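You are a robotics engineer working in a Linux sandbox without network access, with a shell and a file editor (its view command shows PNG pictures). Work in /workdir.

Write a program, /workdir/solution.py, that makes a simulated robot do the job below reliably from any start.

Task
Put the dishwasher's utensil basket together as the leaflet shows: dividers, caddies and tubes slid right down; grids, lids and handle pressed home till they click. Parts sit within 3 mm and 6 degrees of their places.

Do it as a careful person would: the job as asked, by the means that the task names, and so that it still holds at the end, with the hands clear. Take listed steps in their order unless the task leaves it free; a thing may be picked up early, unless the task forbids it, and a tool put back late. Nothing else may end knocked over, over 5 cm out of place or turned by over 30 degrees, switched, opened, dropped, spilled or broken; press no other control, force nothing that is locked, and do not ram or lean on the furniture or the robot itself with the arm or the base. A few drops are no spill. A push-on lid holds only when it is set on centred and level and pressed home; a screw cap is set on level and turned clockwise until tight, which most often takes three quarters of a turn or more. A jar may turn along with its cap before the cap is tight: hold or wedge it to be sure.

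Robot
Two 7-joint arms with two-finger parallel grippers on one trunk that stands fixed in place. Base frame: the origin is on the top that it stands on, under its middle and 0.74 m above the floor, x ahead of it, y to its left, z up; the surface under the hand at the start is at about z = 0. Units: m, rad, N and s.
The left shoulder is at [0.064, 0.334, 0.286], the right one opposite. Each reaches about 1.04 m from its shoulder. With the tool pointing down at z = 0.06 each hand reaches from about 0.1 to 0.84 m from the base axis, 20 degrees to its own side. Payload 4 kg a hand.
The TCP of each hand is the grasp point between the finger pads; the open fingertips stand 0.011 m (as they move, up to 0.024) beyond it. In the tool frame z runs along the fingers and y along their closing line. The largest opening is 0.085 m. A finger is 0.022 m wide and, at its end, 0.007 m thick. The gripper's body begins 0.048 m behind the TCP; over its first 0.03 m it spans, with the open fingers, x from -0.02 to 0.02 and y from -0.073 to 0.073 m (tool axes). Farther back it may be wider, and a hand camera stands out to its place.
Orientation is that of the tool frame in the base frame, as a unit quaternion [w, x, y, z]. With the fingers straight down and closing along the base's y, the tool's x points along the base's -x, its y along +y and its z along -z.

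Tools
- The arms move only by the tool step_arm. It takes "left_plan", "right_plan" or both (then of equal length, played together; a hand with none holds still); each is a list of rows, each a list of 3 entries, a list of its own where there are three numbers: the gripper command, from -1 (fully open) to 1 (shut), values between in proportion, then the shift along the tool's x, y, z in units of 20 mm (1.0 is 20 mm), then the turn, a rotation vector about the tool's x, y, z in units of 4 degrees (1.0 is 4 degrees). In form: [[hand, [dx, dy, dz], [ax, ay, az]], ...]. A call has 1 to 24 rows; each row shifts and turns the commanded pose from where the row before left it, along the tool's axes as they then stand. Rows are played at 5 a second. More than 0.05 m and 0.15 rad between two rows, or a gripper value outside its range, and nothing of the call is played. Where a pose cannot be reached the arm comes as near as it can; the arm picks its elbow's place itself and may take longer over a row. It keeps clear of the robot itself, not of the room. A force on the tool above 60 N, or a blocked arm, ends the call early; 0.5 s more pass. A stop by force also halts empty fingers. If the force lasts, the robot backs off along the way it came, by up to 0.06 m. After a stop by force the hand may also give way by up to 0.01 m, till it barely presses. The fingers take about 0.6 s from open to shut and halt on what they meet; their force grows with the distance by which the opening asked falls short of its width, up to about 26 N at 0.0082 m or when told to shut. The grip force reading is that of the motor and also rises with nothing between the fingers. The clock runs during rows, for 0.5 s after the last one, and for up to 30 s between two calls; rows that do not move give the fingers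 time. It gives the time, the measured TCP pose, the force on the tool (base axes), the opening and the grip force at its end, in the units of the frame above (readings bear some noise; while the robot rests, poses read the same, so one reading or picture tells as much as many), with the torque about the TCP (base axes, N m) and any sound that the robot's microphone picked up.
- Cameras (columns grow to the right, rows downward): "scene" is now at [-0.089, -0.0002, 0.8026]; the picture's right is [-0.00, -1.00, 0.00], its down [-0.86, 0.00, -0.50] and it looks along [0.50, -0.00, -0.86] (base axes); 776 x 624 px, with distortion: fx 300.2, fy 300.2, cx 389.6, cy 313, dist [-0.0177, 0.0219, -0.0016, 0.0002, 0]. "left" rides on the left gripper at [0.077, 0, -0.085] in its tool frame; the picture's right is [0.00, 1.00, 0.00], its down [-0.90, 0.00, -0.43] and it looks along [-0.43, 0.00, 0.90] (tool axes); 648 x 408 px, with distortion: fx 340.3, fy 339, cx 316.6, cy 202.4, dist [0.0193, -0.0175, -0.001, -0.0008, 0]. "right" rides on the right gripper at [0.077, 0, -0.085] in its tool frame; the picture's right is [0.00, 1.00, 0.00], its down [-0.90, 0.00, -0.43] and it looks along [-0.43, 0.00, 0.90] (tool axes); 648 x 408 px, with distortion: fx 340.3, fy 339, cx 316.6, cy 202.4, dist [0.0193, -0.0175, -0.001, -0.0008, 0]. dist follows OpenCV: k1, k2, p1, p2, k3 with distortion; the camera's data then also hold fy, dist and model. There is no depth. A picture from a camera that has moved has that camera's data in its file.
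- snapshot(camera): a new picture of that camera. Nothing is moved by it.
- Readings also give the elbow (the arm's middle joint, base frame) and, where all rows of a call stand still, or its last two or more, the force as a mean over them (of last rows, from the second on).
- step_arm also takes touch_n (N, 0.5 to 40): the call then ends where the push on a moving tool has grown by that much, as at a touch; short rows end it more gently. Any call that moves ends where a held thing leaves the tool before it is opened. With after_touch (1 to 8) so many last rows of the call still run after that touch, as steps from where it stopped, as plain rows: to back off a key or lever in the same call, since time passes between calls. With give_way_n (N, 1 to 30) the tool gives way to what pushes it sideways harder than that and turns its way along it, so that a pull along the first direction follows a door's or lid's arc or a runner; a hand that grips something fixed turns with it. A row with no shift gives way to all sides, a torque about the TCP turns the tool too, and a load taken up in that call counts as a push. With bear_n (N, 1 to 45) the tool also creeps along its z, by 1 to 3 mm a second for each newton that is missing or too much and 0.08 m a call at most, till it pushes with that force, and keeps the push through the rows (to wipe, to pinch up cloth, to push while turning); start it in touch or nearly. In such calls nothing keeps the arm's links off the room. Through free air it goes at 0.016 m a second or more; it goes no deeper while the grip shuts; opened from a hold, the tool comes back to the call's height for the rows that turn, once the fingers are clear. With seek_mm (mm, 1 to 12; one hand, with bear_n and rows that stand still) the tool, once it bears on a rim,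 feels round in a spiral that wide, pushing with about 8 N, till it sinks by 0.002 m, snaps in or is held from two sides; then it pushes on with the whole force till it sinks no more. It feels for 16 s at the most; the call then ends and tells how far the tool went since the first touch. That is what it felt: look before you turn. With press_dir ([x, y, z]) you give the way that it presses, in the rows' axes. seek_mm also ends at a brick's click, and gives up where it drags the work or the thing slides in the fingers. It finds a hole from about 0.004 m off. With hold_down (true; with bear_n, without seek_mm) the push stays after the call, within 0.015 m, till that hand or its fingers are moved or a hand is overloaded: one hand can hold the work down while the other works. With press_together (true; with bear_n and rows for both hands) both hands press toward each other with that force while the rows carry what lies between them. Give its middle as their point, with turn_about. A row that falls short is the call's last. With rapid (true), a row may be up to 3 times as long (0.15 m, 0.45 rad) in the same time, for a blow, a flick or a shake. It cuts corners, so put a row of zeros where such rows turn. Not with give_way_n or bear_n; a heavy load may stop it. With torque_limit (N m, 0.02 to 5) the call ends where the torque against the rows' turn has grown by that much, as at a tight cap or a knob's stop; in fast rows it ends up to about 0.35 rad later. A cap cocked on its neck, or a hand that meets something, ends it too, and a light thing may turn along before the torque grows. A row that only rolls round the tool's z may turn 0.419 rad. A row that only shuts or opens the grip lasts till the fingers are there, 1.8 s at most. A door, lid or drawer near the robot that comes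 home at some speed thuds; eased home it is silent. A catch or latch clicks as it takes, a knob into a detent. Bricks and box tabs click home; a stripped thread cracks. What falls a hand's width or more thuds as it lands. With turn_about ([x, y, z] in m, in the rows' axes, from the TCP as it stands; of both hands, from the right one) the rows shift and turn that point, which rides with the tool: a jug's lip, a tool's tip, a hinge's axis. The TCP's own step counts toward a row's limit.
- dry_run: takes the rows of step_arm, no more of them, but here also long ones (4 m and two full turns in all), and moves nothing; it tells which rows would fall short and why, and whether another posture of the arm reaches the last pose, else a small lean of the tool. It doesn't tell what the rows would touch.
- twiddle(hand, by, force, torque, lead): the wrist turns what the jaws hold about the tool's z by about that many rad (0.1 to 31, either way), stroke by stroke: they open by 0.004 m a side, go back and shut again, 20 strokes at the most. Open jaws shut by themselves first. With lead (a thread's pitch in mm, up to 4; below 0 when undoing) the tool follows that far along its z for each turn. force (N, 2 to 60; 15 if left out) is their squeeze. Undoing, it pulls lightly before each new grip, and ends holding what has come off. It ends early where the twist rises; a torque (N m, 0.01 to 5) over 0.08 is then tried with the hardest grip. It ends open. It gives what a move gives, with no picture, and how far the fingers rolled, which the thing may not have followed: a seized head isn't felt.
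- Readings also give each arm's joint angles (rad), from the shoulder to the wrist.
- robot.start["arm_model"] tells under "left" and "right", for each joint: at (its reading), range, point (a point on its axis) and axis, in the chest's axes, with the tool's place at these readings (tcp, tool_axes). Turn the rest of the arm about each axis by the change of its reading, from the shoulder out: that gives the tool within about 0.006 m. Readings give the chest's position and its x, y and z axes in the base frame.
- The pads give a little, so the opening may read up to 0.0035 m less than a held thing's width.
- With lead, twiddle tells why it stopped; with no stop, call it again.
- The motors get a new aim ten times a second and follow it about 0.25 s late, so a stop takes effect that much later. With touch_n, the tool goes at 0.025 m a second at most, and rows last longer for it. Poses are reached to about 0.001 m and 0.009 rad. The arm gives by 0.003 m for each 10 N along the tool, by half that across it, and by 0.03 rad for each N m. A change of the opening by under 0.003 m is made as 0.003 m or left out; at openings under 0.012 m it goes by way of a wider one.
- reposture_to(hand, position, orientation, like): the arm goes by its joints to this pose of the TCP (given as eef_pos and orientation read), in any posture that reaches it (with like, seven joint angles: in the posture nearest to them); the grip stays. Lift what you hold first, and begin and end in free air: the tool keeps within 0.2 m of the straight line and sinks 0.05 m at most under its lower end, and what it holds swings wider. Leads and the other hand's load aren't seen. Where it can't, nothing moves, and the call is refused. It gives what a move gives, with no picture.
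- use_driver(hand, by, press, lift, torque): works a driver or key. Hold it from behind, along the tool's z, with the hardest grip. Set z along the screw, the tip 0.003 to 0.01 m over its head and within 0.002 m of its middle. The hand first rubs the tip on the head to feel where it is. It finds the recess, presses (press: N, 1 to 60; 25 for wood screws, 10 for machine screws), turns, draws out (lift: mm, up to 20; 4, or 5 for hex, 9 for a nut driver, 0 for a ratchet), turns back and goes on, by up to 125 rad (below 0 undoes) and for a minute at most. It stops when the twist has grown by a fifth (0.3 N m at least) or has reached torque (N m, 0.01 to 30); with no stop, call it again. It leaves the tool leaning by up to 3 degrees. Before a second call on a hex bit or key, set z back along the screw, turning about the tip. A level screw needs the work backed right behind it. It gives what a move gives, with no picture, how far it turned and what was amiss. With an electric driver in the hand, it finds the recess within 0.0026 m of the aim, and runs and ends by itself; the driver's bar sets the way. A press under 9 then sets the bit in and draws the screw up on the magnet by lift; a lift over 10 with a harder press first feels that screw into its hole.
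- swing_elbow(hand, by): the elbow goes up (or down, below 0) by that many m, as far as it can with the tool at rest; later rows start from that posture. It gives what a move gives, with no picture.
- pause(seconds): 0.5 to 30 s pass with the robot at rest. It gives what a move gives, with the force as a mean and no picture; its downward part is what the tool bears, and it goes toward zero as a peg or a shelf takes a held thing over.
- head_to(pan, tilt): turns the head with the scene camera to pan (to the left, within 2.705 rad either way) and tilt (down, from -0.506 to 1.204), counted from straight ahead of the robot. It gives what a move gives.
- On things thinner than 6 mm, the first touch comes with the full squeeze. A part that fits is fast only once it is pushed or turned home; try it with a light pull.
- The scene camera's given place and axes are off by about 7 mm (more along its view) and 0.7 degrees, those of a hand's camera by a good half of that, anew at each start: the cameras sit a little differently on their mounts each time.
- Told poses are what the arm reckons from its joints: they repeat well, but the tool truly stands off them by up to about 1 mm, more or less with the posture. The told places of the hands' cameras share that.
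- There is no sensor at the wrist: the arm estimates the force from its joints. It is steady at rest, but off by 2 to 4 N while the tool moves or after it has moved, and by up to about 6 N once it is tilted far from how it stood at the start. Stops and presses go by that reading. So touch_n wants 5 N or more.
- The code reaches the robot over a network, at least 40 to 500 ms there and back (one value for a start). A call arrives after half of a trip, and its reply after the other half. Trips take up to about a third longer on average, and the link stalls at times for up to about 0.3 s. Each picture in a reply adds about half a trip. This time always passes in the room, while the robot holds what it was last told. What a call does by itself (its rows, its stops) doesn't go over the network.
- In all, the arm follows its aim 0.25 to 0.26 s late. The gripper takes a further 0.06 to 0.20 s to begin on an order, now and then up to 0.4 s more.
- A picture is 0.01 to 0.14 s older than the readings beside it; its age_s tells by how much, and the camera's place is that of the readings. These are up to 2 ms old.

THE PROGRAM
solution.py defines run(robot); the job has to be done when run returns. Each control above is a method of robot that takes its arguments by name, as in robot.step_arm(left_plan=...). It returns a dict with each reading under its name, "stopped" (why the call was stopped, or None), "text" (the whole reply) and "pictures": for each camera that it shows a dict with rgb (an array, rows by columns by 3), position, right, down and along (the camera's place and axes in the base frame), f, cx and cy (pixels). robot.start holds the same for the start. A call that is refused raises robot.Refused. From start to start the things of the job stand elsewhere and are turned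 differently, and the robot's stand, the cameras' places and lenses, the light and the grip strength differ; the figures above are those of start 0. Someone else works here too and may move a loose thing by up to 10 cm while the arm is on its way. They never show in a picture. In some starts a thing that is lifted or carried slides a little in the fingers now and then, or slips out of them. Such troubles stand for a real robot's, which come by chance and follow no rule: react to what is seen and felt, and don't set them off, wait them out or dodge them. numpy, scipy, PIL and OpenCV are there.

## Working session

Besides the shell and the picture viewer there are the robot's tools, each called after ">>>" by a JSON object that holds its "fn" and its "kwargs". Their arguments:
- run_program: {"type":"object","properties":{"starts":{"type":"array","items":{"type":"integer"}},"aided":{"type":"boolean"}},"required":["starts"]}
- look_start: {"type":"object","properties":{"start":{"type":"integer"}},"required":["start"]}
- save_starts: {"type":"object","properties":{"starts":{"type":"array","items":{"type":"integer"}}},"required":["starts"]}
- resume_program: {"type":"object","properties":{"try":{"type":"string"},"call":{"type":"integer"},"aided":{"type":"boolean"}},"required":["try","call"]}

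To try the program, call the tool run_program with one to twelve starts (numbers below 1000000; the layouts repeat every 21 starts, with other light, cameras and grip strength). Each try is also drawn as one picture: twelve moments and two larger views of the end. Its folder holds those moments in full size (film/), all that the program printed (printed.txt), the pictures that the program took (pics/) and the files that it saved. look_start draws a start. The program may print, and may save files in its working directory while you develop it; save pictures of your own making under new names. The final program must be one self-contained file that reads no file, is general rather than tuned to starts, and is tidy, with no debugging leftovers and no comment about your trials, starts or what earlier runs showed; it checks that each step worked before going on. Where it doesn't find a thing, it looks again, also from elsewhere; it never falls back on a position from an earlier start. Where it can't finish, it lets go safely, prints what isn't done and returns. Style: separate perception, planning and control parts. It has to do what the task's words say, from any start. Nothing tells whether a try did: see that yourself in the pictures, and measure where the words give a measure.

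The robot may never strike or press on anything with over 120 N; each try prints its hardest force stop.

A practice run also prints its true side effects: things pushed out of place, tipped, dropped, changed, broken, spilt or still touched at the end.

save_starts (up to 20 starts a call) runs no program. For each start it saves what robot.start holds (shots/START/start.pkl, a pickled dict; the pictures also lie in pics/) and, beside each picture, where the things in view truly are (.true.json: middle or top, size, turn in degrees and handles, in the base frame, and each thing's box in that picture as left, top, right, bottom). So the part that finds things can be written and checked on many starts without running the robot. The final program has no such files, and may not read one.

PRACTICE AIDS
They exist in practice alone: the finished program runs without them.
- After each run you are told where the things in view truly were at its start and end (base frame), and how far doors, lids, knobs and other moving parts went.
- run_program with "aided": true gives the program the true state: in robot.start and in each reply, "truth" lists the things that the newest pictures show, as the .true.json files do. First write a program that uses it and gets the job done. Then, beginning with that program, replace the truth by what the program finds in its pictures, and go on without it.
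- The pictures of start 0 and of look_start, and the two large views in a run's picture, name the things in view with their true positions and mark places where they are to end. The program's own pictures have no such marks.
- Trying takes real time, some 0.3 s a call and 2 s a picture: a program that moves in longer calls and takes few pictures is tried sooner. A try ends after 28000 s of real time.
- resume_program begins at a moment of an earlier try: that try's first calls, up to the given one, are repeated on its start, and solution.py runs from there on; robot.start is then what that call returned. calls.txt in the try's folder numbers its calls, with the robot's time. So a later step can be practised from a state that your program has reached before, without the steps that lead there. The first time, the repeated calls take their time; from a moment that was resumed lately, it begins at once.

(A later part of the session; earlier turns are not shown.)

```bash
cd /workdir/dev && cat src/c_vision.py
```

```text
from b_shapes import *  #DEV


# ======================================================================
# Perception: pictures and model fitting
# ======================================================================

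# Spans of warmth, greenness and brightness, all from the logarithms of red, green and blue.
COLOURS = {
    "yellow": ((0.3, 9), (0.14, 9), (0, 9)),
    "orange": ((0.66, 9), (-0.18, 0.16), (0, 9)),
    "teal": ((-9, -0.19), (0.15, 9), (0, 9)),
    "blue": ((-9, -0.26), (-9, 0.07), (0, 9)),
    "brown": ((0.14, 0.62), (-0.15, 0.06), (3.2, 4.6)),
    "white": ((-0.15, 0.15), (-0.06, 0.07), (4.35, 9)),
    "grey": ((-0.2, 0.11), (-0.06, 0.06), (3.6, 9)),
    "dark": ((-0.28, 0.11), (-0.07, 0.07), (3.3, 4.6)),
}
FINEST = 0.6 * MM     # the shapes are no truer than this, however small a pixel is
TINT_AXES = np.array([[0.955, -0.105, -0.85], [-0.585, 1.115, -0.53], [1 / 3, 1 / 3, 1 / 3]], np.float32)


def colour_map(rgb):
    """Warmth, greenness and brightness of each pixel, after taking out the colour cast."""
    smooth = cv2.GaussianBlur(rgb.astype(np.float32), (0, 0), 0.8)
    pixels = cv2.GaussianBlur(smooth, (0, 0), 1.3)[::4, ::4].reshape(-1, 3)
    tints, usual = np.log(pixels[pixels.min(1) > 25]) @ TINT_AXES[:2].T, np.array([0.1, 0.035])
    cast = usual
    for _ in range(8):
        weights = np.exp(-0.5 * (((tints - cast) / (0.05, 0.025)) ** 2).sum(1))
        cast = usual + 0.8 * weights @ (tints - usual) / (weights.sum() + 1)
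    gains = np.exp(np.linalg.solve(TINT_AXES, np.r_[cast, 0]))
    return (np.log(smooth / gains.astype(np.float32) + 10) @ TINT_AXES.T).transpose(2, 0, 1)


class Body:
    """A shape at a pose."""

    def __init__(self, shape, pose):
        self.shape, self.pose = shape, pose

    @property
    def middle(self):
        return apply(self.pose, self.shape.middle)


class View:
    """One picture, with its camera and the robot parts that hide some of it."""

    def __init__(self, picture, mount=np.eye(4), blinds=()):
        self.rgb = np.ascontiguousarray(picture["rgb"])
        axes = squared_up(np.column_stack([picture[key] for key in ("right", "down", "along")]))
        self.told = frame(picture["position"], axes)
        self.pose = self.told @ mount
        self.focal = np.array([picture["f"], picture.get("fy", picture["f"])])
        self.centre = np.array([picture["cx"], picture["cy"]])
        self.distortion = np.array(picture.get("dist", np.zeros(5)), float)
        self.size = np.array(self.rgb.shape[1::-1])
        self.blinds = list(blinds)

    def project(self, points):
        local = ((points - self.pose[:3, 3]) @ self.pose[:3, :3]).astype(np.float32)
        depth = np.maximum(local[..., 2], 1e-3)
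        x, y = (np.clip(local[..., k] / depth, -1.6, 1.6) for k in (0, 1))
        k1, k2, p1, p2, k3 = self.distortion.tolist()
        r = x * x + y * y
        radial = 1 + r * (k1 + r * (k2 + r * k3))
        bent = np.stack([x * radial + 2 * p1 * x * y + p2 * (r + 2 * x * x),
                         y * radial + p1 * (r + 2 * y * y) + 2 * p2 * x * y], -1)
        return bent * self.focal + self.centre

    def slopes(self, points):
        """Change of each point's pixel with its place: N x 2 x 3."""
        axes = self.pose[:3, :3]
        local = (points - self.pose[:3, 3]) @ axes
        depth = local[:, 2, None, None]
        return self.focal[:, None] * (axes.T[:2] - local[:, :2, None] / depth * axes[:, 2]) / depth

    def covers(self, points, margin=3):
        pixels = self.project(points)
        ahead = (points - self.pose[:3, 3]) @ self.pose[:3, 2] > 0.02
        return ahead & np.all((pixels > margin) & (pixels < self.size - 1 - margin), axis=-1)

    def pixel_size(self, point):
        return np.linalg.norm(point - self.pose[:3, 3]) / self.focal[0]

    @cached_property
    def tones(self):
        return cv2.GaussianBlur(np.log(self.rgb.astype(np.float32) + 25), (0, 0), 0.7)

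    @cached_property
    def tints(self):
        return colour_map(self.rgb)

    @lru_cache(maxsize=24)
    def likeness(self, colours):
        """How much each pixel looks like one of these colours, 0 to 1."""
        shares = [[0.5 + 0.5 * np.tanh(np.minimum(values - low, high - values) / softness)
                   for values, (low, high), softness in zip(self.tints, COLOURS[colour], (0.05, 0.025, 0.15))]
                  for colour in colours]
        return np.prod(shares, axis=1).max(0).astype(np.float32)

    @cached_property
    def edge_field(self):
        """Strength and direction of the edge at each pixel, as a vector at twice its angle."""
        dx, dy = (cv2.Sobel(self.tones, cv2.CV_32F, *order, scale=1 / 8) for order in ((1, 0), (0, 1)))
        xx, yy, xy = (dx * dx).sum(2), (dy * dy).sum(2), (dx * dy).sum(2)
        return np.dstack([xx - yy, 2 * xy]) / (xx + yy + 0.07 ** 2)[..., None]

    @cached_property
    def texture(self):
        """How full of edges each pixel's neighbourhood is, 0 to 1."""
        return np.minimum(1, 3 * cv2.GaussianBlur(np.linalg.norm(self.edge_field, axis=2), (0, 0), 3))

    @lru_cache(maxsize=10)
    def guide(self, colours, blur):
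        """Blurred edge field (two channels) and colour likeness, for searching."""
        return cv2.GaussianBlur(np.dstack([self.edge_field, self.likeness(colours)]), (0, 0), max(blur, 0.5))


def sample(image, pixels):
    pixels = pixels.astype(np.float32)
    return cv2.remap(image, pixels[..., 0], pixels[..., 1], cv2.INTER_LINEAR,
                     borderMode=cv2.BORDER_REPLICATE)


def hidden_by(boxes, eye, points, slack):
    """Which points lie more than `slack` behind a box, as seen from the eye."""
    rays = points - eye
    enter, leave = ray_spans(eye, rays, boxes)
    limit = 1 - slack / np.linalg.norm(rays, axis=1, keepdims=True)
    return np.any((enter < leave - 1e-4) & (enter < limit) & (leave > 0), axis=1)


def may_hide(eye, other, body):
    line, to_other = body.middle - eye, other.middle - eye
    nearest = line * np.clip(to_other @ line / (line @ line), 0, 1)
    return np.linalg.norm(to_other - nearest) < other.shape.radius + body.shape.radius


def in_sight(view, body, points, others):
    """Which of the body's own points (in its frame) the view shows."""
    placed = apply(body.pose, points)
    seen = view.covers(placed)
    eye = view.pose[:3, 3]
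    blockers = [(body.pose, body.shape.hull, 8 * MM), (body.pose, body.shape.bars, 0.4 * MM)]
    blockers += [(other.pose, other.shape.hull, 0.8 * MM) for other in others
                 if other is not body and may_hide(eye, other, body)]
    blockers += [(pose, boxes, 0.0) for pose, boxes in view.blinds]
    for pose, boxes, slack in blockers:
        if seen.any():
            into = inverse(pose)
            seen[seen] = ~hidden_by(boxes, apply(into, eye), apply(into, placed[seen]), slack)
    return seen


def thinned(indices, most):
    return indices if len(indices) <= most else np.sort(np.random.default_rng(0).choice(indices, most, False))


class Edges:
    """The edges of a body that one view should show."""

    def __init__(self, view, body, others=(), main_only=False, most=900):
        shape = body.shape
        sight = unit(apply(inverse(body.pose), view.pose[:3, 3]) - shape.points)
        facing = np.einsum("nkj,nj->nk", shape.normals, sight)
        contour = (facing.max(1) > 0) & (facing.min(1) <= 0)
        crease = (facing.min(1) > 0) & shape.main & ~shape.smooth
        across = np.abs((sight * shape.directions).sum(1)) < 0.93
        open_holes = ((np.abs(facing) * shape.outer).max(1) > 0.15) & (not main_only)
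        wanted = (contour | crease) & across & (shape.main | open_holes)
        picked = thinned(np.flatnonzero(wanted), 3 * most)
        picked = picked[in_sight(view, body, shape.points[picked], others)]
        self.index = thinned(picked, most)
        self.view, self.body = view, body
        self.contour = contour[self.index]
        self.locate()
        pixel = view.pixel_size(self.places.mean(0)) if len(self) else FINEST
        self.scale = np.clip(FINEST / pixel, 1, 2)

    def __len__(self):
        return len(self.index)

    def locate(self, pose=None):
        """Places, pixels and outward picture normals of the edge points."""
        pose = self.body.pose if pose is None else pose
        shape, axes = self.body.shape, pose[:3, :3]
        self.places = apply(pose, shape.points[self.index])
        self.pixels = self.view.project(self.places)
        self.slopes = self.view.slopes(self.places)
        along = unit(np.einsum("nij,nj->ni", self.slopes, shape.directions[self.index] @ axes.T))
        outward = np.einsum("nij,nj->ni", self.slopes, shape.normals[self.index].sum(1) @ axes.T)
        across = along[:, ::-1] * (1, -1)
        self.across = across * np.where((across * outward).sum(1) < 0, -1, 1)[:, None]

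    def match(self, reach):
        """Offset (pixels, outward) of the picture's edge from each point; nan where none."""
        if not len(self):
            return np.zeros(0)
        reach = round(2 * reach * self.scale) / 2
        steps = np.arange(-reach - 2, reach + 2.01, 0.5)
        line = self.pixels[:, None] + self.across[:, None] * steps[:, None]
        along = self.across[:, None, ::-1] * (1.2, -1.2)
        profile = sum(sample(self.view.tones, line + k * along) for k in (-1, 0, 1)) / 3
        strength = np.linalg.norm(profile[:, 2:] - profile[:, :-2], axis=2)
        left, mid, right = strength[:, 1:-3], strength[:, 2:-2], strength[:, 3:-1]
        likeness = sample(self.view.likeness(self.body.shape.colours), line)
        falling = (likeness[:, :-6] - likeness[:, 6:]) * self.contour[:, None]
        steps = steps[3:-3]
        merit = (mid >= left) * (mid > right) * (mid > 0.022) * mid / (mid + 0.08)
        merit = merit * np.clip(0.6 + 2 * falling, 0, 1) * np.exp(-0.5 * (steps / reach) ** 2)
        rows, best = np.arange(len(self)), merit.argmax(1)
        left, mid, right = left[rows, best], mid[rows, best], right[rows, best]
        offsets = steps[best] + 0.25 * (right - left) / np.maximum(2 * mid - left - right, 1e-6)
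        return np.where(merit[rows, best] > 0.05, offsets, np.nan)


def face_places(view, body, others=(), most=200):
    shape = body.shape
    sight = unit(apply(inverse(body.pose), view.pose[:3, 3]) - shape.face_points)
    picked = thinned(np.flatnonzero((sight * shape.face_normals).sum(1) > 0.15), 3 * most)
    picked = thinned(picked[in_sight(view, body, shape.face_points[picked], others)], most)
    return apply(body.pose, shape.face_points[picked])


class Play:
    """The freedom of a pose in a fit: a twist about a frame, and its likely size."""

    def __init__(self, about, spread):
        self.about, self.spread, self.twist = about, np.asarray(spread, float), np.zeros(6)

    def motion(self):
        return self.about @ frame(self.twist[:3], rotation(self.twist[3:])) @ inverse(self.about)


def twist_rows(about, places, pulls):
    axes = about[:3, :3]
    return np.hstack([pulls @ axes, np.cross(places - about[:3, 3], pulls) @ axes])


def fit(views, plays, others=(), view_spread=None, mount_spread=None, reaches=(3, 2, 1.5), main_only=False):
    """Moves the bodies (keys of `plays`) onto the edges in the views.

    With `view_spread` (one per view) the cameras may move too, and with `mount_spread`
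    all of them by one common twist, which is returned as a pose.
    """
    starts = {item: item.pose for item in (*plays, *views)}
    own = [Play(np.eye(4), spread) for spread in view_spread or ()]
    mount = [Play(np.eye(4), mount_spread)] if mount_spread is not None else []
    unknowns = [*dict.fromkeys(plays.values()), *own, *mount]
    column = {play: slice(6 * k, 6 * k + 6) for k, play in enumerate(unknowns)}
    stiffness = np.concatenate([play.spread for play in unknowns]) ** -2.0
    for reach in reaches:
        seen = [(k, Edges(view, body, [*others, *plays], main_only))
                for k, view in enumerate(views) for body in plays]
        found = [(k, edges, edges.pixels + edges.across * edges.match(reach)[:, None]) for k, edges in seen]
        for _ in range(4):
            normal = np.diag(stiffness)
            load = -stiffness * np.concatenate([play.twist for play in unknowns])
            for k, edges, targets in found:
                good = ~np.isnan(targets[:, 0])
                if good.sum() < 4:
                    continue
                misses = ((targets - edges.pixels) * edges.across).sum(1)[good]
                pulls = np.einsum("ni,nij->nj", edges.across, edges.slopes)[good]
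                rows = np.zeros((len(misses), len(stiffness)))
                play = plays[edges.body]
                rows[:, column[play]] = twist_rows(play.about, edges.places[good], pulls)
                for camera_play in own[k:k + 1] + mount:
                    rows[:, column[camera_play]] = -twist_rows(edges.view.pose, edges.places[good], pulls)
                weights = 4 / (1 + len(misses) / 80) / (1 + (misses / (0.4 * reach * edges.scale)) ** 2)
                normal += rows.T @ (rows * weights[:, None])
                load += rows.T @ (misses * weights)
            step = np.linalg.solve(normal, load)
            for play in unknowns:
                play.twist = play.twist + step[column[play]]
            for body, play in plays.items():
                body.pose = play.motion() @ starts[body]
            for k, view in enumerate(views):
                view.pose = starts[view]
                for camera_play in mount + own[k:k + 1]:
                    view.pose = view.pose @ camera_play.motion()
            for _, edges, _ in found:
                edges.locate()
    return mount[0].motion() if mount else None


def agreement(views, body, others=(), main_only=False):
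    """Share of the body's edges in sight that the pictures confirm, and their number."""
    seen = [Edges(view, body, others, main_only) for view in views]
    offsets = np.concatenate([edges.match(2.0) / edges.scale for edges in seen])
    return (float(np.nan_to_num(np.exp(-offsets ** 2 / 1.2)).mean()) if len(offsets) else 0.0), len(offsets)


def search(views, body, poses, shifts, step, others=(), main_only=True):
    """Scores each of the poses at each of the shifts, which lie `step` apart."""
    scores = np.zeros((len(poses), len(shifts)))
    shifts = np.asarray(shifts, np.float32)
    others = [other for other in others if other is not body]
    for view in views:
        blur = 0.45 * step / view.pixel_size(body.middle)
        guide = view.guide(body.shape.colours, round(2 * blur) / 2)
        likeness = np.ascontiguousarray(guide[..., 2])
        for row, pose in zip(scores, poses):
            trial = Body(body.shape, pose)
            edges = Edges(view, trial, others, main_only, most=160)
            faces = face_places(view, trial, others, most=80)
            if len(edges) < 10 or not len(faces):
                continue
            moved = view.project(edges.places[:, None] + shifts)
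            nx, ny = edges.across.T
            along = sample(guide, moved)
            line = (nx * nx - ny * ny) @ along[..., 0] + (2 * nx * ny) @ along[..., 1]
            rim = edges.across[:, None] * (1 + blur)
            contrast = edges.contour @ (sample(likeness, moved - rim) - sample(likeness, moved + rim))
            filled = sample(likeness, view.project(faces[:, None] + shifts))
            row += (line + contrast) / (len(edges) + 20) + 0.5 * filled.mean(0)
    return scores / len(views)


def lattice_of(step, *half_spans):
    """All shifts, `step` apart, within the half spans along x, y and z."""
    ticks = [step * np.arange(-round(span / step), round(span / step) + 1) for span in half_spans]
    return np.stack(np.meshgrid(*ticks, indexing="ij"), -1).reshape(-1, len(ticks))
```

```bash
cd /workdir/dev && cat src/d_finding.py
```

```text
from c_vision import *  #DEV


# ======================================================================
# Perception: finding things
# ======================================================================

RESTING = (4 * MM, 4 * MM, 2 * MM, 0.03, 0.03, 0.08)
STANDING = (3 * MM, 3 * MM, 0.3 * MM, 0.0005, 0.0005, 0.02)
HANGING = (1 * MM, 1 * MM, 0.3 * MM, 0.003, 0.003, 0.02)
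REGISTERED = (0.3 * MM,) * 3 + (0.001,) * 3
CALIBRATED = (0.6 * MM,) * 3 + (0.002,) * 3
UNCALIBRATED = (5 * MM,) * 3 + (0.006,) * 3
LIKELY, SURE, CLEARLY = 0.45, 0.66, 0.06      # qualities of a fit, and a difference between two
STILL = (1.5 * MM, 1.5 * MM, 0.7 * MM, 0.01, 0.01, 0.03)
LYING = (2 * MM,) * 3 + (0.03,) * 3
BOX_FRAME = np.array([point for point in product(np.linspace(0, 1, 7), repeat=3) if np.isin(point, (0, 1)).sum() > 1])


def is_upright(body):
    return body.pose[2, 2] > np.cos(4 * DEG) and body.pose[2, 3] < 8 * MM


def spun(body, vector):
    """The body's pose, turned about its middle."""
    return frame(body.middle) @ turn(*vector) @ frame(-body.middle) @ body.pose


def corners_of(box):
    return np.array([[box[i, 0], box[j, 1], box[k, 2]] for i in (0, 1) for j in (0, 1) for k in (0, 1)])


def resting(shape, tilt=np.eye(4)):
    """The shape tilted and set on the table, its middle over the origin."""
    lowest = min(apply(tilt, corners_of(box))[:, 2].min() for box in shape.hull)
    return shift(*-apply(tilt, shape.middle)[:2], -lowest) @ tilt


def silhouette(view, solids):
    """A mask of the pixels that these (pose, boxes) cover."""
    mask = np.zeros(view.size[::-1], np.uint8)
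    for pose, boxes in solids:
        for box in boxes:
            points = apply(pose, box[0] + BOX_FRAME * (box[1] - box[0]))
            points = points[(points - view.pose[:3, 3]) @ view.pose[:3, 2] > 0.01]
            if len(points):
                cv2.fillConvexPoly(mask, cv2.convexHull((8 * view.project(points)).astype(np.int32)), 1, shift=3)
    return mask.astype(np.float32)


def unexplained(view, known):
    """A mask of the pixels that neither the robot nor a known thing covers."""
    solids = [(body.pose, body.shape.bounds[None]) for body in known if body.shape is not TRAY]
    return 1 - silhouette(view, [*solids, *view.blinds])


def overlap(views, body, others):
    """How well the body's silhouette matches the patch of its colour, 0 to 1."""
    both, either = 0.0, 1.0
    around = body.shape.bounds + np.array([[-12 * MM], [12 * MM]])
    for view in views:
        weight = silhouette(view, [(body.pose, [around])]) * unexplained(view, [o for o in others if o is not body])
        mask, likeness = silhouette(view, [(body.pose, body.shape.hull)]), view.likeness(body.shape.colours)
        both += (weight * mask * likeness).sum()
        either += (weight * np.maximum(mask, likeness)).sum()
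    return both / either


def proposals(views, shape, rest, known, area, count):
    """Places in the area (low and high corner) where the pictures have a patch like the shape."""
    step = np.clip(shape.radius / 8, 5 * MM, 15 * MM)
    xs, ys = (np.arange(low, high, step) for low, high in np.transpose(area))
    cells = np.stack(np.meshgrid(xs, ys, 0.0, indexing="ij"), -1)[:, :, 0]
    inside = apply(rest, shape.face_points)
    around = apply(rest, shape.outline + 3 * step * shape.normals[shape.main].sum(1))
    around = around[box_distance(apply(inverse(rest), around * (1, 1, 0) + UP * np.clip(
        around[:, 2:], inside[:, 2].min(), inside[:, 2].max())), shape.bounds[None]) > 2 * step]
    levels = np.unique(np.quantile(inside[:, 2], [0.15, 0.4, 0.65, 0.9]).round(2))
    volume = np.zeros((len(levels), *cells.shape[:2], 2), np.float32)
    for view in views:
        mask = unexplained(view, known)
        likeness = view.likeness(shape.colours) * (view.texture if shape.perforated else 1)
        layers = cv2.GaussianBlur(np.dstack([likeness * mask, mask]), (0, 0), 2)
        for layer, level in zip(volume, levels):
            layer += sample(layers, view.project(cells + UP * level)) * view.covers(cells + UP * level)[..., None]
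    volume = volume[..., 0] / (volume[..., 1] + 0.3)
    points = np.concatenate([inside, around])
    weights = np.r_[np.full(len(inside), 1 / len(inside)), np.full(len(around), -0.7 / len(around))]
    level_of = np.abs(points[:, 2:] - levels).argmin(1)
    half = int(np.hypot(*points.T[:2]).max() / step) + 2
    heat = np.zeros(cells.shape[:2], np.float32)
    for yaw in range(0, 360, 15):
        kernels = np.zeros((len(levels), 2 * half + 1, 2 * half + 1), np.float32)
        offsets = np.round(apply(turn(z=yaw * DEG), points)[:, :2] / step).astype(int) + half
        np.add.at(kernels, (level_of, *offsets.T), weights)
        heat = np.maximum(heat, sum(cv2.filter2D(layer, -1, kernel, borderType=cv2.BORDER_CONSTANT)
                                    for layer, kernel in zip(volume, kernels)))
    for _ in range(count):
        best = np.unravel_index(heat.argmax(), heat.shape)
        if heat[best] < 0.12:
            return
        HEAT[0] = heat[best]  #LOG
        yield cells[best]
        heat[np.linalg.norm(cells - cells[best], axis=2) < 0.6 * shape.radius] = 0


def best_views(views, body, others, count):
    points = body.shape.face_points[thinned(np.arange(len(body.shape.face_points)), 300)]
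    merits = [in_sight(view, body, points, others).mean() / view.pixel_size(body.middle) for view in views]
    return [views[k] for k in np.argsort(merits)[::-1][:count] if merits[k] > 0.25 * max(merits)]


def share_in_sight(views, body, others):
    """How much of what the best of the views could show of the body it does show."""
    points = body.shape.face_points[thinned(np.arange(len(body.shape.face_points)), 300)]
    eyes = [apply(inverse(body.pose), view.pose[:3, 3]) for view in views]
    return max(in_sight(view, body, points, others).sum() / (1 + (~hidden_by(body.shape.bars, eye, points, 0.4 * MM)).sum())
               for view, eye in zip(views, eyes))


def quality(views, body, others=()):
    """How well the pictures bear out the body's edges and colour, 0 to 1."""
    share, count = agreement(views, body, others)
    fills = [sample(view.likeness(body.shape.colours), view.project(places)[None])[0]
             for view in views for places in [face_places(view, body, others)] if len(places)]
    if not fills:
        return 0.0
    return share * count / (count + 15) * min(1.0, np.concatenate(fills).mean() / (0.35 if body.shape is TUBE else 0.6))


def fit_alone(views, body, others, spread, view_spread, reaches=(3, 2, 1.5), about=None):
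    """Fits one body and tells its quality; the cameras give way for this fit only."""
    poses = [view.pose for view in views]
    play = Play(frame(body.middle) if about is None else about, spread)
    fit(views, {body: play}, others, [view_spread] * len(views), reaches=reaches)
    merit = quality(views, body, others)
    for view, pose in zip(views, poses):
        view.pose = pose
    return merit


def locate(views, shape, poses, span, others, spread=RESTING, view_spread=CALIBRATED, keep=4, most_views=4):
    """The body that fits best within `span` of one of the poses, and its quality."""
    probe = Body(shape, poses[0])
    views = best_views(views, probe, others, most_views)
    if not views:
        return probe, 0.0
    step = max(span / 5, 2 * MM)
    shifts = lattice_of(step, span, span, 0)
    scores = search(views, probe, poses, shifts, step, others)
    tried, results = [], []
    for row in np.argsort(-scores.max(1)):
        if len(tried) == keep or any(gap_between(poses[row], pose)[1] < 25 * DEG for pose in tried):
            continue
        tried.append(poses[row])
        body = Body(shape, frame(shifts[scores[row].argmax()]) @ poses[row])
        for fine in (step / 2, step / 4)[:1 + (step > 4 * MM)]:
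            turned = [spun(body, (0, 0, k * min(fine / shape.radius, 5 * DEG))) for k in range(-2, 3)]
            near = lattice_of(fine, 3 * fine, 3 * fine, 0)
            fine_scores = search(views, body, turned, near, fine, others)
            best_turn, best_shift = np.unravel_index(fine_scores.argmax(), fine_scores.shape)
            body.pose = frame(near[best_shift]) @ turned[best_turn]
        results.append((body, fit_alone(views, body, others, spread, view_spread, (4, 3, 2, 1.5))))
    return max(results, key=lambda result: result[1] + overlap(views, result[0], others))


def check_turn(views, body, others, **options):
    """Tries the body at all turns about its own axis, since several of them look much alike."""
    poses = [body.pose @ turn(z=yaw * DEG) for yaw in range(0, 360, 10 if body.shape is TUBE else 90)]
    return locate(views, body.shape, poses, 6 * MM, others, most_views=5, **options)


def stands_free(body, others):
    """Whether the body keeps out of the other things and out from under the leaflet."""
    def clashes(other):
        local = apply(inverse(other.pose), body.middle)
        if other.shape is body.shape is TRAY:
            return np.linalg.norm(local) < TRAY.radius
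        if other.shape is LEAFLET:
            return local[0] > 0 and abs(local[1]) < 0.21
        inside = box_distance(local[None], other.shape.hull)[0] < 0 or np.linalg.norm(local - other.shape.middle) < 12 * MM
        return inside and TRAY not in (body.shape, other.shape)

    return not any(map(clashes, others))


def area_around(point, reach):
    return np.array([point[:2] - reach, point[:2] + reach])


def find(views, shape, known, area, count, tilt=np.eye(4), yaws=range(0, 360, 10), **options):
    """Up to `count` bodies of the shape that rest in the area and are not known yet."""
    rest, found, doubtful = shift(z=2 * MM * (shape is not BASKET)) @ resting(shape, tilt), [], []
    for place in proposals(views, shape, rest, known, area, 4 + 2 * count):
        poses = [frame(place) @ turn(z=yaw * DEG) @ rest for yaw in yaws]
        body, merit = locate(views, shape, poses, max(0.4 * shape.radius, 16 * MM), [*known, *found], **options)
        if merit > 0.7 * LIKELY and shape in (CADDY, TUBE):
            body, merit = check_turn(views, body, [*known, *found], **options)
        LOG.append((shape.name, np.r_[place[:2], HEAT[0]], merit, body))  #LOG
        if merit > SURE and stands_free(body, [*known, *found]):
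            found.append(body)
        elif merit > LIKELY:
            doubtful.append((merit, body))
        if len(found) == count:
            break
    for _, body in sorted(doubtful, key=lambda item: -item[0]):
        if len(found) < count and stands_free(body, [*known, *found]):
            found.append(body)
    return found


def follow(views, body, others, spread):
    """Where a body is now that has stayed about where it was, and the quality of that."""
    others, best = [other for other in others if other is not body], Body(body.shape, body.pose)
    merit = fit_alone(views, best, others, spread, CALIBRATED, (3, 3, 2, 1.5))
    for span, widest_turn in ((14 * MM, 12), (40 * MM, 30)):
        if merit < SURE:
            poses = [spun(body, (0, 0, yaw * DEG)) for yaw in np.linspace(-widest_turn, widest_turn, 9)]
            farther, farther_merit = locate(views, body.shape, poses, span, others, spread)
            if farther_merit > merit + CLEARLY and stands_free(farther, others):
                best, merit = farther, farther_merit
    return best, merit


def calibrate(views, basket):
    """How a hand's camera really sits on its mount, from views of the basket; None if they disagree."""
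    shifts = lattice_of(2 * MM, 18 * MM, 18 * MM, 14 * MM)
    seen = np.concatenate([shifts[search([view], basket, [basket.pose], shifts, 2 * MM)[0].argmax()]
                           for view in views])
    rows = np.vstack([np.hstack([np.eye(3)[:, :2], -view.pose[:3, :3]]) for view in views])
    weights = np.ones(len(seen))
    for _ in range(6):
        errors = np.linalg.lstsq(rows * weights[:, None], seen * weights, rcond=None)[0]
        weights = 1 / np.hypot(rows @ errors - seen, 1.5 * MM)
    trial = Body(BASKET, shift(*errors[:2]) @ basket.pose)
    for view in views:
        view.pose = view.told @ frame(errors[2:])
    rest = fit(views, {trial: Play(trial.pose, STANDING)}, view_spread=[REGISTERED] * len(views),
               mount_spread=(3 * MM,) * 3 + (0.01,) * 3, reaches=(3, 3, 2, 1.5, 1.5))
    if np.mean([agreement([view], trial)[0] for view in views]) < 0.62:
        return None
    basket.pose = trial.pose
    return frame(errors[2:]) @ rest


def register(views, basket, others):
    """Moves the basket as the first view shows it, and the other cameras till they agree; tells how well they do."""
    shifts = lattice_of(1 * MM, 4 * MM, 4 * MM, 0)
    seen = [shifts[sum(search([view], basket, [basket.pose], shifts, 1 * MM, others, main_only)[0]
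                       for main_only in (True, False)).argmax()] for view in views]
    basket.pose = frame(seen[0]) @ basket.pose
    for view, offset in zip(views, seen):
        view.pose = frame(seen[0] - offset) @ view.pose
    fit(views, {basket: Play(basket.pose, STANDING)}, others, work_spreads(views))
    return agreement(views, basket, others)[0]


def work_spreads(views):
    """How far the working hand's camera and the ones that look on may be off."""
    return [(0.4 * MM,) * 3 + (0.002,) * 3] + [(1 * MM,) * 3 + (0.004,) * 3] * (len(views) - 1)


def turn_basket_right(views, basket):
    """Puts the side with the tubes' channels where the views of the long walls show it."""
    def match(pose):
        offsets = []
        for view in views:
            edges = Edges(view, Body(BASKET, pose), most=4000)
            x, y, z = BASKET.points[edges.index].T
            near_side = y * apply(inverse(pose), view.pose[:3, 3])[1] > 0
            at_channels = (np.abs(np.abs(x) - 52 * MM) < 15 * MM) & (np.abs(y) > 41 * MM) & (z < 62 * MM)
            offsets += list(edges.match(2.0)[near_side & at_channels])
        MATCH.append((np.nan_to_num(np.exp(-np.square(offsets) / 0.8)).mean(), len(offsets)))  #LOG
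        return np.nan_to_num(np.exp(-np.square(offsets) / 0.8)).sum() / (len(offsets) + 1)

    views = [view for view in views if abs(unit(view.pose[:3, 3] - basket.middle) @ basket.pose[:3, 1]) > 0.38]
    basket.pose = max(basket.pose, basket.pose @ turn(z=np.pi), key=match)


def see_in_hand(views, part, held, others):
    """Finds how the part lies between the pads, where it may have slid or turned; tells the quality."""
    tool, rest = views[0].tool, [other for other in others if other is not part]

    def fitted(pose, doubt=CLEARLY):
        trial = Body(part.shape, pose)
        merit = fit_alone(views, trial, rest, in_hand_spread(part), CALIBRATED, (3, 3, 2), tool)
        return merit + agreement(views, trial, rest, True)[0] - doubt, merit, trial.pose

    def searched(pose, angles, step, span):
        trial = Body(part.shape, pose)
        poses = [spun(trial, tool[:3, 1] * angle * DEG) for angle in angles]
        shifts = lattice_of(step, span, 0, span) @ tool[:3, :3].T
        scores = sum(search(views, trial, poses, shifts, step, rest, main_only) for main_only in (True, False))
        best_pose, best_shift = np.unravel_index(scores.argmax(), scores.shape)
        return frame(shifts[best_shift]) @ poses[best_pose]

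    def fitted_near(pose):
        return fitted(searched(pose, range(-16, 17, 2), 1.5 * MM, 13.5 * MM))

    results = [fitted(tool @ held, doubt=0), fitted_near(tool @ held)]
    if max(merit for _, merit, _ in results) < LIKELY + 0.1:
        results += [fitted_near(searched(tool @ held, range(first, first + 45, 5), 4 * MM, 48 * MM))
                    for first in range(-90, 90, 45)]
    _, merit, part.pose = max(results, key=lambda result: result[0])
    return merit


def see_in_seat(views, part, home, others):
    """Finds how the part stands in its seat, where it may not be right down; tells the quality."""
    results, rest = [], [other for other in others if other is not part]
    for height in np.arange(0, 10, 3) * MM:
        trial = Body(part.shape, shift(z=height) @ home)
        merit = fit_alone(views, trial, rest, (1 * MM, 1 * MM, 1.5 * MM) + (0.02,) * 3, REGISTERED)
        results.append((merit + agreement(views, trial, rest, True)[0], merit, trial.pose))
    _, merit, part.pose = max(results, key=lambda result: result[0])
    return merit


def between_pads(body, held, before):
    """A pose in the tool frame with only what flat pads allow: a slide along them and a turn about their line."""
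    motion = held @ inverse(before)
    return held if body.shape is TUBE else frame(motion[:3, 3] * (1, 0, 1)) @ turn(y=rotation_vector(motion)[1]) @ before


def in_hand_spread(part):
    return 3 * MM, 0.6 * MM, 3 * MM, 0.005, 0.05, 0.05 if part.shape is TUBE else 0.007


# ======================================================================
# Perception: parts that have fallen and lie anyhow
# ======================================================================

ADRIFT = (6 * MM,) * 3 + (0.15,) * 3


def skin_of(shape, count=120):
    """Points spread evenly over the shape's convex hull, from its middle, and their normals."""
    hull = ConvexHull(shape.outline - shape.middle)
    first, second, third = hull.points[hull.simplices].transpose(1, 0, 2)
    areas = np.cumsum(np.linalg.norm(np.cross(second - first, third - first), axis=1))
    ticks = np.arange(count) + 0.5
    facet = np.searchsorted(areas, ticks * areas[-1] / count)
    out, across = np.sqrt(ticks * 0.7549 % 1)[:, None], (ticks * 0.5698 % 1)[:, None]
    points = first[facet] + out * (second - first)[facet] + out * across * (third - second)[facet]
    return points.astype(np.float32), hull.equations[facet, :3].astype(np.float32)


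def creamier(view, basket):
    """For each pixel, 0 to 1, how much warmer than the basket's rim the brightest things around it are."""
    rim = apply(basket.pose, BASKET.face_points[BASKET.face_points[:, 2] > BASKET.bounds[1, 2] - 0.1 * MM])
    rim = rim[view.covers(rim)]
    if not len(rim):
        return 0.0
    weights = np.exp(8 * (view.tints[2] - 5)) * view.likeness(("white",)) + 1e-4
    warmth = cv2.GaussianBlur(weights * view.tints[0], (0, 0), 2.5) / cv2.GaussianBlur(weights, (0, 0), 2.5)
    return np.clip((warmth - np.quantile(sample(warmth, view.project(rim)[None]), 0.35) - 0.012) / 0.05, 0, 1)


def evidence(view, shape, known):
    """For each pixel, from -1 to 1, how much it speaks for a part of that shape that isn't known yet."""
    def beyond(bodies):
        return cv2.erode(unexplained(view, bodies), np.ones((7, 7)))

    likeness = view.likeness(shape.colours) * (view.texture if shape.perforated else 1)
    patch = cv2.morphologyEx(likeness, cv2.MORPH_CLOSE, cv2.getStructuringElement(cv2.MORPH_ELLIPSE, (15, 15)))
    basket = next(body for body in known if body.shape.name == BASKET.name)
    seated = [Body(piece, basket.pose @ pose) for piece, pose in basket.shape.pieces]
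    telling = beyond([body for body in known if body.shape is LEAFLET or body.shape.colours[0] in shape.colours])
    if shape is DIVIDER:
        telling *= beyond([body for body in seated if body.shape is DIVIDER])
        patch *= np.maximum(beyond([basket]), creamier(view, basket))
    elif "dark" in shape.colours:
        telling *= np.maximum(beyond([basket]), 1 - beyond([body for body in seated if body.shape is not DIVIDER]))
        patch *= np.clip(2 - 6 * cv2.GaussianBlur(view.likeness(("yellow", "blue", "teal")), (0, 0), 6), 0, 1)
    return np.clip(3 * patch - 1, 0, 1) * telling - np.clip(1 - 3 * patch, 0, 1) * (0.25 + 0.75 * unexplained(view, known))


class Swarm:
    """Many guesses at a part's pose, which are bettered by how their silhouettes cover its patches."""

    def __init__(self, views, shape, known, area):
        size = int(40000 * np.prod(area[1] - area[0]))
        self.views, self.shape, self.random = views, shape, np.random.default_rng(0)
        self.points, self.normals = skin_of(shape)
        self.maps = [evidence(view, shape, known) for view in views]
        self.middles = self.random.uniform([*area[0], 0], [*area[1], 0.14], (size, 3))
        self.axes = Rotation.random(size, 0).as_matrix()

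    def scores(self, middles, axes, blur):
        turned = axes.astype(np.float32).transpose(0, 2, 1)
        points, normals = self.points @ turned, self.normals @ turned
        middles[:, 2] = np.maximum(middles[:, 2], -points[..., 2].min(1))
        points, total = points + middles[:, None].astype(np.float32), 0.0
        for view, image in zip(self.views, self.maps):
            sight = view.pose[:3, 3].astype(np.float32) - points
            areas = np.maximum((sight * normals).sum(2), 0) / (sight * sight).sum(2) ** 1.5
            image = np.pad(cv2.GaussianBlur(image, (0, 0), blur)[1:-1, 1:-1], 1)
            total = total + (areas * sample(image, view.project(points))).mean(1)
        return total * 4 * 0.33 ** 2 / len(self.views)

    def settle(self, size=100, brood=12, rounds=22):
        """The poses at which the best guesses end up, the best first, and its score."""
        batches = [slice(first, first + 5000) for first in range(0, len(self.middles), 5000)]
        scores = np.concatenate([self.scores(self.middles[batch], self.axes[batch], 6) for batch in batches])
        chosen = np.argsort(-scores)[:size]
        middles, axes, rows = self.middles[chosen], self.axes[chosen], np.arange(size)
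        for step in np.geomspace(1, 0.07, rounds):
            noise = step * self.random.normal(size=(size, brood, 6)) * (np.arange(brood) > 0)[:, None]
            tried_middles = (middles[:, None] + 12 * MM * noise[..., :3]).reshape(-1, 3)
            turns = Rotation.from_rotvec(0.4 * noise[..., 3:].reshape(-1, 3)).as_matrix()
            tried_axes = turns @ np.repeat(axes, brood, axis=0)
            scores = self.scores(tried_middles, tried_axes, 2 + 4 * step).reshape(size, brood)
            best = rows * brood + scores.argmax(1)
            middles, axes = tried_middles[best], tried_axes[best]
        order = np.argsort(-scores.max(1))
        return [frame(middles[k], axes[k]) @ frame(-self.shape.middle) for k in order], scores.max()

    def support(self, body, others):
        """The mean evidence at the places where the views should show the body."""
        places = [face_places(view, body, others) for view in self.views]
        values = [sample(image, view.project(seen)[None])[0]
                  for view, image, seen in zip(self.views, self.maps, places) if len(seen)]
        return np.concatenate(values).mean() if values else 0.0

    def rule_out(self, body):
        for view, image in zip(self.views, self.maps):
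            covered = cv2.dilate(silhouette(view, [(body.pose, body.shape.bounds[None])]), np.ones((9, 9)))
            image[(covered > 0) & (image > 0)] = 0


def look_alikes(shape):
    """Turns after which the shape has much the same silhouette."""
    if shape is TUBE:
        upside_down = shift(z=shape.bounds[1, 2]) @ turn(x=np.pi)
        return [way @ turn(z=yaw * DEG) for way in (np.eye(4), upside_down) for yaw in range(0, 360, 45)]
    sides = shape.bounds[1] - shape.bounds[0]
    turns = [axes for axes in Rotation.create_group("O").as_matrix().round()
             if np.abs(np.log(np.abs(axes) @ sides / sides)).max() < 0.25 and (shape is CADDY or axes[:, 0].sum() > 0)]
    return [frame(shape.middle, axes) @ frame(-shape.middle) for axes in turns]


def distinct(shape, poses):
    """The poses in which the shape fills another space than in any before them."""
    seen = []
    for pose in poses:
        corners = apply(pose, corners_of(shape.bounds))
        if all(np.linalg.norm(corners[:, None] - other, axis=2).min(1).mean() > 0.25 * shape.radius for other in seen):
            seen.append(corners)
            yield pose


def find_seated(views, shape, home, others):
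    """The body that has fallen into its seat by itself, in a list; an empty one if none has."""
    body = Body(shape, home)
    seeing = best_views(views, body, others, 4)
    merit = fit_alone(seeing, body, others, LYING, CALIBRATED) if seeing else 0.0
    note("  seated?", shape.name, round(merit, 2), off_truth(body))  #LOG
    return [body] if merit > LIKELY + 0.13 and stands_free(body, others) else []


def fit_tumbled(views, shape, pose, others, steps):
    """Fits a body whose pose is known only roughly, first by its outline; gives it with its merit."""
    body = Body(shape, pose)
    for step in steps:
        poses = [spun(body, vector * step / shape.radius) for vector in (np.zeros(3), *np.eye(3), *-np.eye(3))]
        shifts = lattice_of(step, 2 * step, 2 * step, 2 * step)
        scores = search(views, body, poses, shifts, step, others)
        best_pose, best_shift = np.unravel_index(scores.argmax(), scores.shape)
        body.pose = frame(shifts[best_shift]) @ poses[best_pose]
    fit(views, {body: Play(frame(body.middle), ADRIFT)}, others, reaches=(6, 4, 3), main_only=True)
    return body, fit_alone(views, body, others, LYING, CALIBRATED)


def find_tumbled(views, shape, known, area, count):
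    """Up to `count` bodies of the shape that lie in the area and are not known yet."""
    swarm, found = Swarm(views, shape, known, area), []
    for _ in range(count + 3):
        poses, score = swarm.settle()
        others, results = [*known, *found], []
        seeing = best_views(views, Body(shape, poses[0]), others, 4)
        if score < 0.08 or not seeing:
            break
        for pose in islice(distinct(shape, poses), 3):
            results += [fit_tumbled(seeing, shape, pose @ way, others, (3 * MM, 1.5 * MM)) for way in look_alikes(shape)]
            body, merit = max(results, key=lambda result: result[1] + overlap(seeing, result[0], others))
            if merit < SURE:
                results += [fit_tumbled(seeing, shape, pose @ way, others, np.array([7, 7, 5, 5, 3, 3, 2, 1.5]) * MM)
                            for way in look_alikes(shape)[:4]]
                body, merit = max(results, key=lambda result: result[1] + overlap(seeing, result[0], others))
            if merit > SURE:
                break
        LOG.append((swarm.support(body, others), poses, results))  #LOG
        note("  tumbled", shape.name, round(score, 2), round(swarm.support(body, others), 2), round(merit, 2), np.round(body.middle, 3), round(np.degrees(np.arccos(body.pose[2, 2]))), off_truth(body))  #LOG
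        depth = -min(separation(body.pose, shape.hull, other.pose, other.shape.hull) for other in others)
        is_real = merit > LIKELY and swarm.support(body, others) > 0.25 and depth < 4 * MM
        found += [body] if is_real else []
        if len(found) == count:
            break
        swarm.rule_out(body if is_real else Body(shape, poses[0]))
    return found
LOG=[];HEAT=[0];MATCH=[];note=off_truth=lambda *a: None  #LOG
```

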